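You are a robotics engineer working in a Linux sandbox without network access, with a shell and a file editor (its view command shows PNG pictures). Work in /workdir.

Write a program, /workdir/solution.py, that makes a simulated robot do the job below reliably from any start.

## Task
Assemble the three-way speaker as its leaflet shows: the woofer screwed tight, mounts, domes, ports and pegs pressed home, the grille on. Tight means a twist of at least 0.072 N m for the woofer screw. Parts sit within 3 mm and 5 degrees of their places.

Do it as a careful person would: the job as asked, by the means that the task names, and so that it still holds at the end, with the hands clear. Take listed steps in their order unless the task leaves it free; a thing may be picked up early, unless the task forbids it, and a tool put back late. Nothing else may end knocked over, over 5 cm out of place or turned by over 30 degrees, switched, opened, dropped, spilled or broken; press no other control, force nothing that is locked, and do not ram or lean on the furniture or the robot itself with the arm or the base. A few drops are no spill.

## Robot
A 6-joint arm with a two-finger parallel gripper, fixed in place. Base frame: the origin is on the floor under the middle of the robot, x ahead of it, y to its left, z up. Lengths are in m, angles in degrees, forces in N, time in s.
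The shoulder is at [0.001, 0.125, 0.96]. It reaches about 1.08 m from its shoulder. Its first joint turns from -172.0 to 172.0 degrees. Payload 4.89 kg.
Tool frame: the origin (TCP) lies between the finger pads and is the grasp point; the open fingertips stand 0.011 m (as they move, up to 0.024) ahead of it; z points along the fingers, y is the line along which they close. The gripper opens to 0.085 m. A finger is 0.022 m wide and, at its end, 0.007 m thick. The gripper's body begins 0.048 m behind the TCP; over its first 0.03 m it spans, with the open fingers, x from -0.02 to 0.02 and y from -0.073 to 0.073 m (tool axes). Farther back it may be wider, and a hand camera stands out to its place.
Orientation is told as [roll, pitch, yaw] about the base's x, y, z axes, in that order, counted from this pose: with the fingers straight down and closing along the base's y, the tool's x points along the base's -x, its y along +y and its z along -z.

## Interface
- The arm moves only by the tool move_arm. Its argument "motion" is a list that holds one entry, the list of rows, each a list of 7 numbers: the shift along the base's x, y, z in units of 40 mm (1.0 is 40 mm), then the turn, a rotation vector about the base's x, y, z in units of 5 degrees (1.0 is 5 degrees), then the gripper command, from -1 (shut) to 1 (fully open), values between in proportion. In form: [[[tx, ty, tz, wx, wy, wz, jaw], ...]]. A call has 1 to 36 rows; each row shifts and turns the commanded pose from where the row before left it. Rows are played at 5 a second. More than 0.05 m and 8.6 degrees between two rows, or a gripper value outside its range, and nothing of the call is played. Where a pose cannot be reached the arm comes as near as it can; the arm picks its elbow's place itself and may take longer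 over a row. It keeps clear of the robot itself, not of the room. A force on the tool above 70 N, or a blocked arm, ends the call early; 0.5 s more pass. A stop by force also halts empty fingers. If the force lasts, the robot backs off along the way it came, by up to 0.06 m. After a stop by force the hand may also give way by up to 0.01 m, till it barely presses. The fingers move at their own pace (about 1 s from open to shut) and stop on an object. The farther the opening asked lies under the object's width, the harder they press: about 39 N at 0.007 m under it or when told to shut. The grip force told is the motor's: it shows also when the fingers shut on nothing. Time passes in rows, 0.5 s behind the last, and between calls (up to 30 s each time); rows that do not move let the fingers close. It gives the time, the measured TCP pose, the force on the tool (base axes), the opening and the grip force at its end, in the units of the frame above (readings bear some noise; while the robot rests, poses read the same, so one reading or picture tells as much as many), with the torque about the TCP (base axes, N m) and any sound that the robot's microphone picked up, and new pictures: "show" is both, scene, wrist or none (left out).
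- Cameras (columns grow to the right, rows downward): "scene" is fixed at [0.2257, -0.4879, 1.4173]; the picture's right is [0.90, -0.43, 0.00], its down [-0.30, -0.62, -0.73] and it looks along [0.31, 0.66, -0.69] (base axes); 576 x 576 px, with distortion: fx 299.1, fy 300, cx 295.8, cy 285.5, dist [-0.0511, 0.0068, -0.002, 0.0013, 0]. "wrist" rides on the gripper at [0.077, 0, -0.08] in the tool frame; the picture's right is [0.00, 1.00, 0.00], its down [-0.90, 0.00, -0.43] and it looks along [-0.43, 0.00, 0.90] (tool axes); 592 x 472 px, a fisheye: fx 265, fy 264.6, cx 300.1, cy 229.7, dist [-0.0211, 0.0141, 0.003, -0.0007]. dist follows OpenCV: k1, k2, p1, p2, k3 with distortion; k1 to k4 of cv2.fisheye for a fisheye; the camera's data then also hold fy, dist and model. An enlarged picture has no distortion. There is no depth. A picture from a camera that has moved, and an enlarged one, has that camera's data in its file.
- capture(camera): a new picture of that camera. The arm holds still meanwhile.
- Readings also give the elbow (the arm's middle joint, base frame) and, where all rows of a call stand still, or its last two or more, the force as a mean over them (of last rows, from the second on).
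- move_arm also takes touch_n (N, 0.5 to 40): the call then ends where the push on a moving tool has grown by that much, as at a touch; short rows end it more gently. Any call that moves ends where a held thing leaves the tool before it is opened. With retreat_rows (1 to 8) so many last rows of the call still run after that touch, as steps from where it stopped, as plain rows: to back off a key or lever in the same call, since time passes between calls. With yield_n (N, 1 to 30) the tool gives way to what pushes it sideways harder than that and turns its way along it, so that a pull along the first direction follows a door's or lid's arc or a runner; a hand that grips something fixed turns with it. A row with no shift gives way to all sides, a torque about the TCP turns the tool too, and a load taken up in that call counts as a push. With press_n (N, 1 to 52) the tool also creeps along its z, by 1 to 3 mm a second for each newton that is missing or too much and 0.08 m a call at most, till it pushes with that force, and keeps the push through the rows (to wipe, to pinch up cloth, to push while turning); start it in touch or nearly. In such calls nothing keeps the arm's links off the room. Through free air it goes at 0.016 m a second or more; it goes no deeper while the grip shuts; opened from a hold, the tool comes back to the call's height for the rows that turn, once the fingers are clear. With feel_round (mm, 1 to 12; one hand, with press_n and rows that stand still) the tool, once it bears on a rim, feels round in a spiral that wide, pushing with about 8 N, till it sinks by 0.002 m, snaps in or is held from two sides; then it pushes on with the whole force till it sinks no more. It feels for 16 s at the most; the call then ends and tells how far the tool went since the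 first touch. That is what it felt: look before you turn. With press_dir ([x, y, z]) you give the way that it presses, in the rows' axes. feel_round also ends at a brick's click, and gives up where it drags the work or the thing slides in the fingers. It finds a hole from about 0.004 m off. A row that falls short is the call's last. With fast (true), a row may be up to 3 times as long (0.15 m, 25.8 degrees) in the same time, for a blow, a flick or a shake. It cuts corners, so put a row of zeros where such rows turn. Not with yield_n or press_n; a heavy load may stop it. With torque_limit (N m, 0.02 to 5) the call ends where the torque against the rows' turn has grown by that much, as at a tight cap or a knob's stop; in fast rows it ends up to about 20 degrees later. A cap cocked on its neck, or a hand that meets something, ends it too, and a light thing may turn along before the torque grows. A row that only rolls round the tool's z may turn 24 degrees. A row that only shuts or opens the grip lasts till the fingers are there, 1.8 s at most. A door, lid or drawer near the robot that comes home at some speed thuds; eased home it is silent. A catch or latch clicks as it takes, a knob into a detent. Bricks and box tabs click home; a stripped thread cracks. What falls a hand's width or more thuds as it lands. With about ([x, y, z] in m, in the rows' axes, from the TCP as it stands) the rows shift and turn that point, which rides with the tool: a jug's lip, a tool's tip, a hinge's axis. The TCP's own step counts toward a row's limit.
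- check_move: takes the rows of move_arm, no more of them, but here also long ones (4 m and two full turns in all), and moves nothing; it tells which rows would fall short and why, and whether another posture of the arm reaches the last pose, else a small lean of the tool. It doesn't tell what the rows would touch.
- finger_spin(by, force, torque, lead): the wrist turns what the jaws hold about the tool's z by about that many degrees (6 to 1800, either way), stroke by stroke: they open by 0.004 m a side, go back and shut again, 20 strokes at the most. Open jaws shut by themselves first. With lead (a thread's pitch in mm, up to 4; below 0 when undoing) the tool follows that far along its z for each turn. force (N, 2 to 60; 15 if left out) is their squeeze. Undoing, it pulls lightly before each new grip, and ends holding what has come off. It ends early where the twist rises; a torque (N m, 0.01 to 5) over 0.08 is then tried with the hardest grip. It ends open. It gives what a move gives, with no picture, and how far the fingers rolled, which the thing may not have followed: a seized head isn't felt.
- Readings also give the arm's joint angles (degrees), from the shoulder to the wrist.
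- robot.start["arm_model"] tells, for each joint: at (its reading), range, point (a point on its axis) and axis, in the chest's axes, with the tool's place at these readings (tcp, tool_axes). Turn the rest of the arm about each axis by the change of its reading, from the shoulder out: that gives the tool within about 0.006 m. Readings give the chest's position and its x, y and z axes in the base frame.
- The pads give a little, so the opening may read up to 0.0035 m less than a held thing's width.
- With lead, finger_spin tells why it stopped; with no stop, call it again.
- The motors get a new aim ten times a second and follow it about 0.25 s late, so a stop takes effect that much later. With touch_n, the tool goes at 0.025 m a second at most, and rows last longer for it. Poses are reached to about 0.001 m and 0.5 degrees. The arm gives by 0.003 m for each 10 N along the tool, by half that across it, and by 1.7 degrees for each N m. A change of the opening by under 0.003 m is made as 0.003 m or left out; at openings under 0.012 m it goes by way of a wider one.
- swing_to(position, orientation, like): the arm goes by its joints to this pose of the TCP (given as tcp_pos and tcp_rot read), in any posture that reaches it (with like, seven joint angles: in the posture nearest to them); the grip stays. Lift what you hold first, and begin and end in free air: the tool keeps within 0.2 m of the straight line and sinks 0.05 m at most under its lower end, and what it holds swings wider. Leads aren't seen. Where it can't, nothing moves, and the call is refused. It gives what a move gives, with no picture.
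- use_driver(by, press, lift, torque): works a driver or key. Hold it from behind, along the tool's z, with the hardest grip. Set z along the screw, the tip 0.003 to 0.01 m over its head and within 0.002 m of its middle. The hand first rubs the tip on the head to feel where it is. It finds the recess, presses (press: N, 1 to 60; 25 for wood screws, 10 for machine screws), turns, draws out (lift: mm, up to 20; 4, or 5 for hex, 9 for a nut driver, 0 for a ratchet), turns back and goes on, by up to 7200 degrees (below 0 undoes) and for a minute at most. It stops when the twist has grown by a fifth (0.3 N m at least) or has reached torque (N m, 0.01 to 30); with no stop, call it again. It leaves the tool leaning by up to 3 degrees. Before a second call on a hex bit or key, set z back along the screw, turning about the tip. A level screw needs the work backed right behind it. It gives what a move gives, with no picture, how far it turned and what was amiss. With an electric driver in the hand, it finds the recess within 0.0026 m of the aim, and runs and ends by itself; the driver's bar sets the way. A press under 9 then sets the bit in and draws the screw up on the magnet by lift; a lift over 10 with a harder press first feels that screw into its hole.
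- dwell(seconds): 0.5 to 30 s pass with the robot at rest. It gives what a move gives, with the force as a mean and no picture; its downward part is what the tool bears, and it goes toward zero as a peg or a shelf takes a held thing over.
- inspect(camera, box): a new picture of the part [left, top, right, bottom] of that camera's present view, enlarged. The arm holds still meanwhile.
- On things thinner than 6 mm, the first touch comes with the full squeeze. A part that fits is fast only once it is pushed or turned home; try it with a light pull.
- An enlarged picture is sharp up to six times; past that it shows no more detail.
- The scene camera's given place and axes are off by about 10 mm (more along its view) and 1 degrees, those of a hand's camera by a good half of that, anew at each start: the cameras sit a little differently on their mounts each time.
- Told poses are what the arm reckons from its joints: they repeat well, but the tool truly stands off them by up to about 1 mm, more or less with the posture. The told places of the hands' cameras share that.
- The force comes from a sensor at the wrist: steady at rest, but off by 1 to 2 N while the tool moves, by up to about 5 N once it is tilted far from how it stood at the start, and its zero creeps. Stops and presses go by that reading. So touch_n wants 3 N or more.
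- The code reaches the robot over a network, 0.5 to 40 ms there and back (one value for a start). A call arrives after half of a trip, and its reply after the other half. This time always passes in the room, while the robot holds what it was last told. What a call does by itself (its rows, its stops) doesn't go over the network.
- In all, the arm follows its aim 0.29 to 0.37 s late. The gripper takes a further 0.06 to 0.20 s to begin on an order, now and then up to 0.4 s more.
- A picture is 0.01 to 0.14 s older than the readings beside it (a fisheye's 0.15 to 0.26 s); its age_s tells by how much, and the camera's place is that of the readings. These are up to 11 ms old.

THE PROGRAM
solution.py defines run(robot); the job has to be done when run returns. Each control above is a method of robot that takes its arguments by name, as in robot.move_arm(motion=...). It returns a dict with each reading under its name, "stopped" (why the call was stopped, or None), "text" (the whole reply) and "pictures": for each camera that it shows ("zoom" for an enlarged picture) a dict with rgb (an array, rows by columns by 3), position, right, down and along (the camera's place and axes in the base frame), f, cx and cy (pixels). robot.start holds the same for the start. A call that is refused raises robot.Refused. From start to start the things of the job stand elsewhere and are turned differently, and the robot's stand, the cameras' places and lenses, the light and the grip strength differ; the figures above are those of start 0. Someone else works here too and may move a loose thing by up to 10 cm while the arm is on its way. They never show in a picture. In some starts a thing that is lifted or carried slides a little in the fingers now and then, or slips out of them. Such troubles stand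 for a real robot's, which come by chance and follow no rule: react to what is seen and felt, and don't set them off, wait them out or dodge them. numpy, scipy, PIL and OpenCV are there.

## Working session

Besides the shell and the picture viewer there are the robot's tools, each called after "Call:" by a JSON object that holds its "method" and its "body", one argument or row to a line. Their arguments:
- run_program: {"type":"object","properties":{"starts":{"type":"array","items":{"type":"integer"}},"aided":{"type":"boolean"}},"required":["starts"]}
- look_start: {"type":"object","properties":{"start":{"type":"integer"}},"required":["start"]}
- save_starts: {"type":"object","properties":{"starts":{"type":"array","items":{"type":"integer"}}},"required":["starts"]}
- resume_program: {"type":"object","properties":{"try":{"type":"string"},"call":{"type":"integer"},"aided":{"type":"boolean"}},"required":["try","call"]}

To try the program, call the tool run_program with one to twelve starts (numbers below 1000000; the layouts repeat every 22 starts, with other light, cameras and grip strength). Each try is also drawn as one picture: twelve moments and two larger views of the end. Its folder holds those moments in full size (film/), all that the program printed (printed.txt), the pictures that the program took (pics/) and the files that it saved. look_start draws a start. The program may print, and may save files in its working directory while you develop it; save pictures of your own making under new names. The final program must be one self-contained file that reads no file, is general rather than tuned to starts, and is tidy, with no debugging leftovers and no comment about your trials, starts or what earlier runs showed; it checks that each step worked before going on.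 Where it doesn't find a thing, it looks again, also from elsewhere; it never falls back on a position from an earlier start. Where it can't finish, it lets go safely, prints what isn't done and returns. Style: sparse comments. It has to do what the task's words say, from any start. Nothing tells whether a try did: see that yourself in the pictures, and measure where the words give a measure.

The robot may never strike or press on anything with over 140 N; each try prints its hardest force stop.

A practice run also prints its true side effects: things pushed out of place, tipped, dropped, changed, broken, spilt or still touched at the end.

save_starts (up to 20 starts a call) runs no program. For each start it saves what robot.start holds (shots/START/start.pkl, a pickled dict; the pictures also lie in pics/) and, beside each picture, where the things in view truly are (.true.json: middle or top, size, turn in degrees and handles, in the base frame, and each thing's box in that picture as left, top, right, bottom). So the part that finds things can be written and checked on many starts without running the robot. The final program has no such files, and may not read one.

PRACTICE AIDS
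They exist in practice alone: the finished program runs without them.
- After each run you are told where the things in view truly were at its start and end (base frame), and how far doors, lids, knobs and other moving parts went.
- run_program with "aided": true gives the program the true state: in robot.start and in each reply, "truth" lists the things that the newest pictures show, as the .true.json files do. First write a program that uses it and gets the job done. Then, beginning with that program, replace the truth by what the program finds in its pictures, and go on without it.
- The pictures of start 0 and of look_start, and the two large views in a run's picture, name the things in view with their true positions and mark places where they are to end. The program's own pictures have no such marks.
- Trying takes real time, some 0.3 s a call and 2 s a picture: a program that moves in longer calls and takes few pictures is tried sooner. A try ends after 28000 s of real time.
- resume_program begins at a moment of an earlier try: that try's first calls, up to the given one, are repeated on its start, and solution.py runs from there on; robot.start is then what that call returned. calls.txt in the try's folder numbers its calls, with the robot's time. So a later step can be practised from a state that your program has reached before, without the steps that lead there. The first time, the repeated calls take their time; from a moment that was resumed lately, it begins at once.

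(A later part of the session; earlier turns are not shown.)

Call:
{"method": "run_program", "body": {
  "starts": [56,101,24,29,33,39]
}}

```text
start 56: the program ran to its end; ended at 1569 s after 777 calls; force stops 0; side effects: none; picture: runs/044_start56/film.png
truly, at the start (base frame, m): three-way cabinet middle [0.696, 0.428, 0.758], turned 56.0 degrees; square woofer middle [0.92, 0.297, 0.753], turned -128.0 degrees; slatted grille middle [0.543, 0.674, 0.725], turned -47.0 degrees; woofer screw middle [0.552, 0.229, 0.723], turned -41.0 degrees; woofer screw middle [0.615, 0.228, 0.723], turned 125.0 degrees; midrange mount middle [0.451, 0.335, 0.74], turned 141.0 degrees; dome midrange middle [0.76, 0.25, 0.739], turned -2.0 degrees; tweeter mount middle [0.513, 0.285, 0.735], turned 78.0 degrees; dome tweeter middle [0.833, 0.067, 0.734], turned 117.0 degrees; bass port middle [0.733, 0.158, 0.736], turned 127.0 degrees; bass port middle [0.69, 0.025, 0.736], turned -92.0 degrees; grille peg middle [0.226, 0.506, 0.727], turned 100.0 degrees; grille peg middle [0.441, 0.516, 0.727], turned -141.0 degrees; grille peg middle [0.527, 0.738, 0.737], turned -9.0 degrees; grille peg middle [0.355, 0.369, 0.727], turned -128.0 degrees; screw block middle [0.718, 0.096, 0.73], turned -45.0 degrees
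truly, at the end (base frame, m): three-way cabinet middle [0.695, 0.428, 0.758], turned 56.0 degrees; square woofer middle [0.66, 0.375, 0.785], turned -124.0 degrees; slatted grille middle [0.695, 0.427, 0.831], turned -124.0 degrees; woofer screw middle [0.712, 0.386, 0.794], turned 47.0 degrees; woofer screw middle [0.609, 0.366, 0.794], turned -175.0 degrees; woofer screw middle [0.65, 0.427, 0.794], turned 102.0 degrees; midrange mount middle [0.708, 0.448, 0.782], turned 31.0 degrees; dome midrange middle [0.708, 0.448, 0.795], turned 118.0 degrees; tweeter mount middle [0.75, 0.511, 0.787], turned -91.0 degrees; dome tweeter middle [0.75, 0.511, 0.8], turned 156.0 degrees; bass port middle [0.773, 0.457, 0.778], turned 146.0 degrees; bass port middle [0.692, 0.511, 0.778], turned -130.0 degrees; grille peg middle [0.57, 0.359, 0.812], turned 166.0 degrees; grille peg middle [0.71, 0.569, 0.812], turned 171.0 degrees; leaflet middle [0.893, 0.611, 0.853], turned -45.0 degrees; electric cross screwdriver middle [1.002, 0.157, 0.879], turned 49.0 degrees
truly, parts that move: way bar (green end pushed in: it drives in; red: o slides from -5 (shut) to 5 (open) mm: 5 at the start, 5 to 5 on the way, 5 at the end; electric cross screwdriver shaft turns from 0 (shut) to 360 (open) degrees: 0 at the start, 0 to 0 on the way, 0 at the end
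rehearsed drop of tweeter mount; trying again
rehearsed drop of midrange dome; trying again
stopped in row 3: the held thing left the tool; trying again
rehearsed drop of port; trying again
rehearsed drop of grille; trying again
The speaker is assembled.

start 101: the program ran to its end; ended at 2663 s after 1034 calls; force stops 0; side effects: tw port1 on the floor; picture: runs/044_start101/film.png
truly, at the start (base frame, m): three-way cabinet middle [0.672, 0.389, 0.758], turned -45.0 degrees; square woofer middle [0.915, 0.255, 0.753], turned 6.0 degrees; slatted grille middle [0.454, 0.671, 0.725], turned -53.0 degrees; woofer screw middle [0.514, 0.228, 0.723], turned -158.0 degrees; midrange mount middle [0.459, 0.34, 0.74], turned 164.0 degrees; dome midrange middle [0.832, 0.183, 0.739], turned 44.0 degrees; tweeter mount middle [0.728, 0.513, 0.735], turned 135.0 degrees; dome tweeter middle [0.63, 0.101, 0.734], turned -32.0 degrees; bass port middle [0.566, 0.277, 0.736], turned -69.0 degrees; bass port middle [0.664, 0.051, 0.736], turned -129.0 degrees; grille peg middle [0.309, 0.656, 0.727], turned -169.0 degrees; grille peg middle [0.541, 0.662, 0.736], turned -109.0 degrees; grille peg middle [0.584, 0.589, 0.736], turned -50.0 degrees; grille peg middle [0.513, 0.6, 0.736], turned -119.0 degrees; screw block middle [0.718, 0.095, 0.73], turned -45.0 degrees; peg block middle [0.354, 0.467, 0.73], turned -45.0 degrees
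truly, at the end (base frame, m): three-way cabinet middle [0.673, 0.387, 0.758], turned -45.0 degrees; square woofer middle [0.629, 0.431, 0.785], turned 46.0 degrees; slatted grille middle [0.454, 0.671, 0.725], turned -53.0 degrees; woofer screw middle [0.681, 0.431, 0.794], turned -66.0 degrees; midrange mount middle [0.69, 0.37, 0.782], turned 133.0 degrees; dome midrange middle [0.69, 0.37, 0.795], turned 60.0 degrees; tweeter mount middle [0.744, 0.317, 0.787], turned 120.0 degrees; dome tweeter middle [0.744, 0.317, 0.8], turned 15.0 degrees; bass port middle [0.756, 0.374, 0.778], turned 33.0 degrees; grille peg middle [0.309, 0.656, 0.727], turned -169.0 degrees; grille peg middle [0.541, 0.662, 0.736], turned -109.0 degrees; grille peg middle [0.584, 0.589, 0.736], turned -50.0 degrees; grille peg middle [0.513, 0.6, 0.736], turned -119.0 degrees; leaflet middle [0.892, 0.543, 0.853], turned -44.0 degrees; screw block middle [0.718, 0.095, 0.73], turned -45.0 degrees
truly, parts that move: electric cross screwdriver shaft turns from 0 (shut) to 360 (open) degrees: 0 at the start, 0 to 0 on the way, 0 at the end; way bar (green end pushed in: it drives in; red: o slides from -5 (shut) to 5 (open) mm: 5 at the start, 5 to 5 on the way, 5 at the end
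stopped in row 4: the held thing left the tool; trying again
rehearsed drop of tweeter dome; trying again
rehearsed drop of port; trying again
rehearsed drop of port; trying again
stopped in row 4: the held thing left the tool; trying again
stopped in row 4: the held thing left the tool; trying again
stopped in row 4: the held thing left the tool; trying again
no loose port was found; trying again
no loose port was found; trying again
no loose port was found
Not done: port 2 home, peg 1 home, peg 2 home, peg 3 home, peg 4 home, grille home

start 24: the program ran to its end; ended at 1331 s after 621 calls; force stops 0; side effects: none; picture: runs/044_start24/film.png
truly, at the start (base frame, m): three-way cabinet middle [0.736, 0.235, 0.758], turned 46.0 degrees; square woofer middle [0.913, 0.173, 0.753], turned 42.0 degrees; slatted grille middle [0.476, 0.472, 0.725], turned -45.0 degrees; woofer screw middle [0.851, -0.132, 0.723], turned -51.0 degrees; midrange mount middle [0.484, 0.144, 0.74], turned -131.0 degrees; dome midrange middle [0.81, 0.059, 0.739], turned -14.0 degrees; tweeter mount middle [0.675, 0.449, 0.735], turned 43.0 degrees; dome tweeter middle [0.856, -0.012, 0.734], turned -167.0 degrees; bass port middle [0.551, 0.075, 0.736], turned -7.0 degrees; bass port middle [0.626, -0.005, 0.736], turned -3.0 degrees; grille peg middle [0.542, 0.257, 0.727], turned -116.0 degrees; grille peg middle [0.25, 0.325, 0.727], turned -148.0 degrees; grille peg middle [0.388, 0.482, 0.727], turned 46.0 degrees; grille peg middle [0.394, 0.245, 0.727], turned -72.0 degrees
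truly, at the end (base frame, m): three-way cabinet middle [0.731, 0.231, 0.758], turned 45.0 degrees; square woofer middle [0.688, 0.188, 0.785], turned 45.0 degrees; slatted grille middle [0.476, 0.472, 0.725], turned -45.0 degrees; woofer screw middle [0.687, 0.24, 0.794], turned 113.0 degrees; midrange mount middle [0.748, 0.248, 0.782], turned 140.0 degrees; dome midrange middle [0.748, 0.248, 0.795], turned 0.0 degrees; tweeter mount middle [0.802, 0.302, 0.787], turned 28.0 degrees; dome tweeter middle [0.802, 0.302, 0.8], turned -120.0 degrees; bass port middle [0.551, 0.075, 0.736], turned -7.0 degrees; bass port middle [0.626, -0.005, 0.736], turned -3.0 degrees; grille peg middle [0.542, 0.257, 0.727], turned -116.0 degrees; grille peg middle [0.25, 0.325, 0.727], turned -148.0 degrees; grille peg middle [0.388, 0.482, 0.727], turned 46.0 degrees; grille peg middle [0.394, 0.245, 0.727], turned -72.0 degrees; screw block middle [0.753, -0.081, 0.73], turned -45.0 degrees; leaflet middle [0.918, 0.44, 0.853], turned -46.0 degrees
truly, parts that move: electric cross screwdriver shaft turns from 0 (shut) to 360 (open) degrees: 0 at the start, 0 to 0 on the way, 0 at the end
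rehearsed drop of woofer; trying again
rehearsed drop of screw; trying again
the screw cannot be brought to its place; trying again
rehearsed drop of screw; trying again
rehearsed drop of midrange dome; trying again
rehearsed drop of midrange dome; trying again
Not done: port 1 home, port 2 home, peg 1 home, peg 2 home, peg 3 home, peg 4 home, grille home

start 29: the program ran to its end; ended at 1683 s after 819 calls; force stops 0; side effects: none; picture: runs/044_start29/film.png
truly, at the start (base frame, m): three-way cabinet middle [0.692, 0.408, 0.758], turned -45.0 degrees; square woofer middle [0.958, 0.337, 0.753], turned -9.0 degrees; slatted grille middle [0.509, 0.663, 0.725], turned -43.0 degrees; midrange mount middle [0.488, 0.339, 0.74], turned 39.0 degrees; dome midrange middle [0.809, 0.19, 0.739], turned 95.0 degrees; tweeter mount middle [0.516, 0.24, 0.735], turned -31.0 degrees; dome tweeter middle [0.666, 0.255, 0.734], turned -169.0 degrees; bass port middle [0.617, 0.183, 0.736], turned -16.0 degrees; bass port middle [0.593, 0.301, 0.736], turned -26.0 degrees; grille peg middle [0.537, 0.412, 0.727], turned -149.0 degrees; grille peg middle [0.426, 0.363, 0.727], turned 54.0 degrees; grille peg middle [0.553, 0.354, 0.727], turned -149.0 degrees; grille peg middle [0.302, 0.565, 0.727], turned -155.0 degrees; peg block middle [0.389, 0.502, 0.73], turned -45.0 degrees; screw block middle [0.753, 0.131, 0.73], turned -45.0 degrees
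truly, at the end (base frame, m): three-way cabinet middle [0.684, 0.409, 0.758], turned -45.0 degrees; square woofer middle [0.64, 0.453, 0.785], turned -45.0 degrees; slatted grille middle [0.684, 0.41, 0.831], turned -45.0 degrees; midrange mount middle [0.701, 0.392, 0.782], turned 24.0 degrees; dome midrange middle [0.701, 0.392, 0.795], turned 109.0 degrees; tweeter mount middle [0.754, 0.338, 0.787], turned -33.0 degrees; dome tweeter middle [0.754, 0.338, 0.8], turned 10.0 degrees; bass port middle [0.697, 0.326, 0.778], turned -91.0 degrees; bass port middle [0.767, 0.395, 0.778], turned 60.0 degrees; grille peg middle [0.82, 0.366, 0.812], turned -75.0 degrees; grille peg middle [0.643, 0.545, 0.812], turned -136.0 degrees; leaflet middle [0.862, 0.666, 0.853], turned -50.0 degrees; screw block middle [0.753, 0.131, 0.73], turned -45.0 degrees; peg block middle [0.389, 0.502, 0.73], turned -45.0 degrees
truly, parts that move: way bar (green end pushed in: it drives in; red: o slides from -5 (shut) to 5 (open) mm: 5 at the start, 5 to 5 on the way, 5 at the end; electric cross screwdriver shaft turns from 0 (shut) to 360 (open) degrees: 0 at the start, 0 to 0 on the way, 0 at the end
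the woofer is not where it was; trying again
rehearsed drop of woofer; trying again
rehearsed drop of tweeter mount; trying again
rehearsed drop of tweeter dome; trying again
rehearsed drop of port; trying again
rehearsed drop of grille; trying again
The speaker is assembled.

start 33: the program ran to its end; ended at 1406 s after 648 calls; force stops 0; side effects: none; picture: runs/044_start33/film.png
truly, at the start (base frame, m): three-way cabinet middle [0.591, 0.479, 0.758], turned -37.0 degrees; square woofer middle [0.863, 0.382, 0.753], turned 64.0 degrees; slatted grille middle [0.368, 0.715, 0.725], turned -32.0 degrees; midrange mount middle [0.507, 0.326, 0.74], turned 81.0 degrees; dome midrange middle [0.667, 0.265, 0.739], turned -148.0 degrees; tweeter mount middle [0.317, 0.433, 0.735], turned -175.0 degrees; dome tweeter middle [0.528, 0.175, 0.734], turned 163.0 degrees; bass port middle [0.427, 0.295, 0.736], turned 52.0 degrees; bass port middle [0.666, 0.069, 0.736], turned -95.0 degrees; grille peg middle [0.396, 0.351, 0.727], turned -160.0 degrees; grille peg middle [0.145, 0.661, 0.727], turned 44.0 degrees; grille peg middle [0.399, 0.807, 0.727], turned -56.0 degrees; grille peg middle [0.507, 0.717, 0.737], turned 45.0 degrees; screw block middle [0.612, 0.202, 0.73], turned -45.0 degrees; electric cross screwdriver middle [0.818, 0.162, 0.879], turned 30.0 degrees; cross screwdriver middle [0.89, 0.205, 0.821], turned 30.0 degrees
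truly, at the end (base frame, m): three-way cabinet middle [0.583, 0.48, 0.758], turned -36.0 degrees; square woofer middle [0.532, 0.517, 0.785], turned 54.0 degrees; slatted grille middle [0.368, 0.715, 0.725], turned -32.0 degrees; midrange mount middle [0.602, 0.466, 0.782], turned 73.0 degrees; dome midrange middle [0.602, 0.466, 0.795], turned -124.0 degrees; tweeter mount middle [0.664, 0.421, 0.787], turned 164.0 degrees; dome tweeter middle [0.664, 0.421, 0.8], turned -173.0 degrees; bass port middle [0.667, 0.479, 0.778], turned 142.0 degrees; bass port middle [0.778, 0.496, 0.746], turned -19.0 degrees; grille peg middle [0.396, 0.351, 0.727], turned -160.0 degrees; grille peg middle [0.145, 0.661, 0.727], turned 44.0 degrees; grille peg middle [0.399, 0.807, 0.727], turned -56.0 degrees; grille peg middle [0.507, 0.717, 0.737], turned 45.0 degrees; leaflet middle [0.718, 0.733, 0.853], turned -46.0 degrees; electric cross screwdriver middle [0.818, 0.162, 0.879], turned 30.0 degrees; screw block middle [0.612, 0.202, 0.73], turned -45.0 degrees
rehearsed drop of woofer; trying again
rehearsed drop of screw; trying again
rehearsed drop of midrange mount; trying again
rehearsed drop of port; trying again
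the port could not be taken where it was; trying again
the port could not be taken where it was; trying again
the port could not be taken where it was; trying again
the port could not be taken where it was; trying again
the port could not be taken where it was; trying again
the port could not be taken where it was; trying again
the port could not be taken where it was; trying again
the port could not be taken where it was; trying again
the port could not be taken where it was; trying again
the port could not be taken where it was; trying again
the port could not be taken where it was; trying again
the port could not be taken where it was
Not done: port 2 home, peg 1 home, peg 2 home, peg 3 home, peg 4 home, grille home

start 39: the program ran to its end; ended at 2347 s after 1050 calls; force stops 0; side effects: none; picture: runs/044_start39/film.png
truly, at the start (base frame, m): three-way cabinet middle [0.766, 0.325, 0.758], turned 135.0 degrees; square woofer middle [0.985, 0.237, 0.753], turned -54.0 degrees; slatted grille middle [0.528, 0.599, 0.725], turned -34.0 degrees; woofer screw middle [0.588, 0.155, 0.723], turned -53.0 degrees; midrange mount middle [0.516, 0.286, 0.74], turned 73.0 degrees; dome midrange middle [0.953, 0.113, 0.739], turned -135.0 degrees; tweeter mount middle [0.608, 0.258, 0.735], turned 134.0 degrees; dome tweeter middle [0.749, -0.013, 0.734], turned -41.0 degrees; bass port middle [0.665, 0.099, 0.736], turned -49.0 degrees; bass port middle [0.922, -0.071, 0.736], turned -96.0 degrees; grille peg middle [0.543, 0.626, 0.737], turned -65.0 degrees; grille peg middle [0.524, 0.182, 0.727], turned 145.0 degrees; grille peg middle [0.701, 0.569, 0.727], turned -19.0 degrees; grille peg middle [0.348, 0.54, 0.727], turned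 27.0 degrees; screw block middle [0.788, 0.025, 0.73], turned -45.0 degrees
truly, at the end (base frame, m): three-way cabinet middle [0.764, 0.322, 0.758], turned 135.0 degrees; square woofer middle [0.807, 0.277, 0.785], turned -45.0 degrees; slatted grille middle [0.528, 0.599, 0.725], turned -34.0 degrees; midrange mount middle [0.747, 0.339, 0.782], turned 173.0 degrees; dome midrange middle [0.747, 0.339, 0.795], turned -156.0 degrees; tweeter mount middle [0.693, 0.393, 0.787], turned 146.0 degrees; dome tweeter middle [0.693, 0.393, 0.8], turned -12.0 degrees; bass port middle [0.681, 0.336, 0.778], turned -150.0 degrees; bass port middle [0.751, 0.405, 0.778], turned -120.0 degrees; grille peg middle [0.628, 0.365, 0.812], turned -91.0 degrees; grille peg middle [0.806, 0.186, 0.812], turned 118.0 degrees; grille peg middle [0.798, 0.416, 0.727], turned 61.0 degrees; grille peg middle [0.899, 0.279, 0.812], turned -90.0 degrees; leaflet middle [0.935, 0.556, 0.853], turned -44.0 degrees; electric cross screwdriver middle [1.018, 0.01, 0.879], turned 44.0 degrees; screw block middle [0.788, 0.025, 0.73], turned -45.0 degrees
truly, parts that move: way bar (green end pushed in: it drives in; red: o slides from -5 (shut) to 5 (open) mm: 5 at the start, 5 to 5 on the way, 5 at the end; electric cross screwdriver shaft turns from 0 (shut) to 360 (open) degrees: 0 at the start, 0 to 0 on the way, 0 at the end
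stopped in row 4: the held thing left the tool; trying again
rehearsed drop of screw; trying again
rehearsed drop of midrange mount; trying again
rehearsed drop of midrange dome; trying again
stopped in row 4: the held thing left the tool; trying again
rehearsed drop of peg; trying again
the peg cannot be got at; trying again
the peg cannot be got at; trying again
the peg cannot be got at; trying again
the peg cannot be got at; trying again
no loose peg was found; trying again
no loose peg was found
Not done: peg 4 home, grille home
```

```bash
cd /workdir && ls && ls runs | tail -15 && tail -30 runs/044_start24/log.txt && tail -20 runs/044_start24/calls.txt && cat runs/044_start24/printed.txt | tail -20
```

```text
E1.pkl
__pycache__
build.py
collect.py
data
dbg.py
dev.py
drop.py
e1.py
e2.py
e3.py
held.pkl
lg
lib.py
mont.py
o1
o2
o2.npy
old
pics
resume.py
runs
shots
show.py
show_truth.py
solution.py
src
start0
stress.py
sub.py
t1.py
t10.py
t11.py
t12.py
t13.py
t14.py
t15.py
t16.py
t17.py
t18.py
t19.py
t2.py
t20.py
t21.py
t22.py
t23.py
t24.py
t25.py
t26.py
t27.py
t28.py
t29.py
t3.py
t30.py
t31.py
t32.py
t33.py
t34.py
t35.py
t36.py
t37.py
t38.py
t39.py
t4.py
t40.py
t41.py
t42.py
t43.py
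t44.py
t45.py
t46.py
t47.py
t48.py
t49.py
t5.py
t50.py
t51.py
t52.py
t53.py
t54.py
t55.py
t56.py
t57.py
t58.py
t59.py
t6.py
t60.py
t61.py
t62.py
t63.py
t64.py
t65.py
t66.py
t67.py
t68.py
t69.py
t7.py
t70.py
t71.py
t72.py
t73.py
t74.py
t75.py
t76.py
t8.py
t9.py
tr
tumbled_truth.pkl
v
x1.py
041_start104
041_start105
042_start31
043_start101
043_start103
043_start27
043_start37
043_start41
043_start50
044_start101
044_start24
044_start29
044_start33
044_start39
044_start56
1238.5  1477 plan midrange dome direct True cost 0.88/1.18 grasp 0.25 w 56/67 lean 0>0 r 0.73>0.73 z 778.0
1258.3  1486    #83 examine midrange dome q 0.54 d [-0.13 -0.28  0.  ] rot [0. 0. 0.]
1264.8  1490 grip midrange dome width 0.056 miss [-0.54 -0.12  0.34] left 0 air 29.4
1269.9  1495    #84 regauge midrange dome q 0.84 d [ 0.34  0.24 -0.04] rot [ 0.03 -0.14  0.01]
1269.9  1495    #85 register cabinet q 0.85 d [ 0.19 -0.06  0.34] rot [0.   0.   0.05]
1273.8  1498 insert midrange dome depth 22.85 of 23 off [0.32 0.31 0.15] [0.4, -0.4, -2.1]
1276.4  1501    #86 register cabinet q 0.84 d [-0.05 -0.1  -0.15] rot [ 0.    0.   -0.02]
1276.4  1501    #87 sight midrange dome q 0.83 d [ 0.26  0.09 -0.46] rot [-0.49  0.92 -0.  ] rise 1.55 astray 0.41 tilt [ 1.   -0.31]
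1279.8  1504    #88 register cabinet q 0.78 d [ 0.16 -0.14  0.11] rot [0.   0.   0.04]
1284.1  1509    move {'press_n': 36, 'press_dir': [0, 0, -1]} |  | snap F [-5.8, -2.7, 36.2] err [ 0.3  -0.15 -1.52]
1284.1  1509 push snap 0.0384 [-5.8, -2.7, 36.2]
1284.9  1510    move {} | stopped in row 3: the held thing left the tool |  F [0.5, -0.5, -1.1] err [ -0.6   0.2 -18.9]
1286.2  1510 checkpoint 8 cpu 210 MB 680
1286.2  1510 ===== tweeter dome home
1286.2  1511 plan tweeter dome direct True cost 0.30/0.66 grasp 0.25 w 40/51 lean 0>0 r 0.80>0.80 z 788.3
1291.5  1515    #89 examine tweeter dome q 0.71 d [ 0.88 -0.25  0.  ] rot [0. 0. 0.]
1298.1  1520 grip tweeter dome width 0.0397 miss [-0.31  0.    0.02] left 0 air 18.48
1303.7  1525    #90 regauge tweeter dome q 0.9 d [ 0.23  0.72 -0.14] rot [ 0.07 -0.1   0.  ]
1303.7  1525    #91 register cabinet q 0.61 d [0.18 0.13 0.08] rot [0.   0.   0.14]
1307.1  1528 insert tweeter dome depth 12.7 of 13 off [0.13 0.29 0.3 ] [0.1, -0.8, -0.9]
1309.6  1531    #92 register cabinet q 0.63 d [0.04 0.49 0.18] rot [0.   0.   0.06]
1309.6  1531    #93 sight tweeter dome q 0.84 d [ 0.25  0.2  -0.56] rot [-0.53  0.36  0.  ] rise 1.44 astray 0.34 tilt [0.63 0.11]
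1312.8  1534    #94 register cabinet q 0.7 d [ 0.15 -0.26  0.23] rot [ 0.    0.   -0.09]
1317.1  1539    move {'press_n': 36, 'press_dir': [0, 0, -1]} |  | snap F [-7.7, -3.3, 35.3] err [-0.23  0.21 -1.8 ]
1317.1  1539 push snap 0.0259 [-7.7, -3.3, 35.3]
1317.9  1540    move {} | stopped in row 3: the held thing left the tool |  F [0.6, -1.1, -0.8] err [  0.3   0.  -20.1]
1319.2  1541 checkpoint 7 cpu 212 MB 680
1319.2  1541 ===== port 1 home
1319.2  1544 plan port direct True cost 0.82/2.37 grasp 0.16 w 35/46 lean 39>45 r 0.59>0.75 z 762.8
1327.1  1548    move {} |  |  out of reach, approached as far as the arm can F [1.9, 0.1, 0.3] err [-297.8    93.81  155.5 ]
601 1291.5 s move_arm
602 1291.5 s inspect
603 1295.8 s move_arm
604 1298.1 s move_arm
605 1299.6 s move_arm
606 1303.7 s move_arm
607 1303.7 s inspect
608 1307.1 s move_arm
609 1308.3 s move_arm
610 1309.6 s move_arm
611 1309.6 s inspect
612 1311.1 s move_arm
613 1312.8 s move_arm
614 1312.8 s inspect
615 1315.0 s move_arm
616 1317.1 s move_arm
617 1317.9 s move_arm
618 1319.2 s move_arm
619 1327.1 s move_arm
620 1330.9 s move_arm
rehearsed drop of woofer; trying again
rehearsed drop of screw; trying again
the screw cannot be brought to its place; trying again
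rehearsed drop of screw; trying again
rehearsed drop of midrange dome; trying again
rehearsed drop of midrange dome; trying again
Not done: port 1 home, port 2 home, peg 1 home, peg 2 home, peg 3 home, peg 4 home, grille home
```

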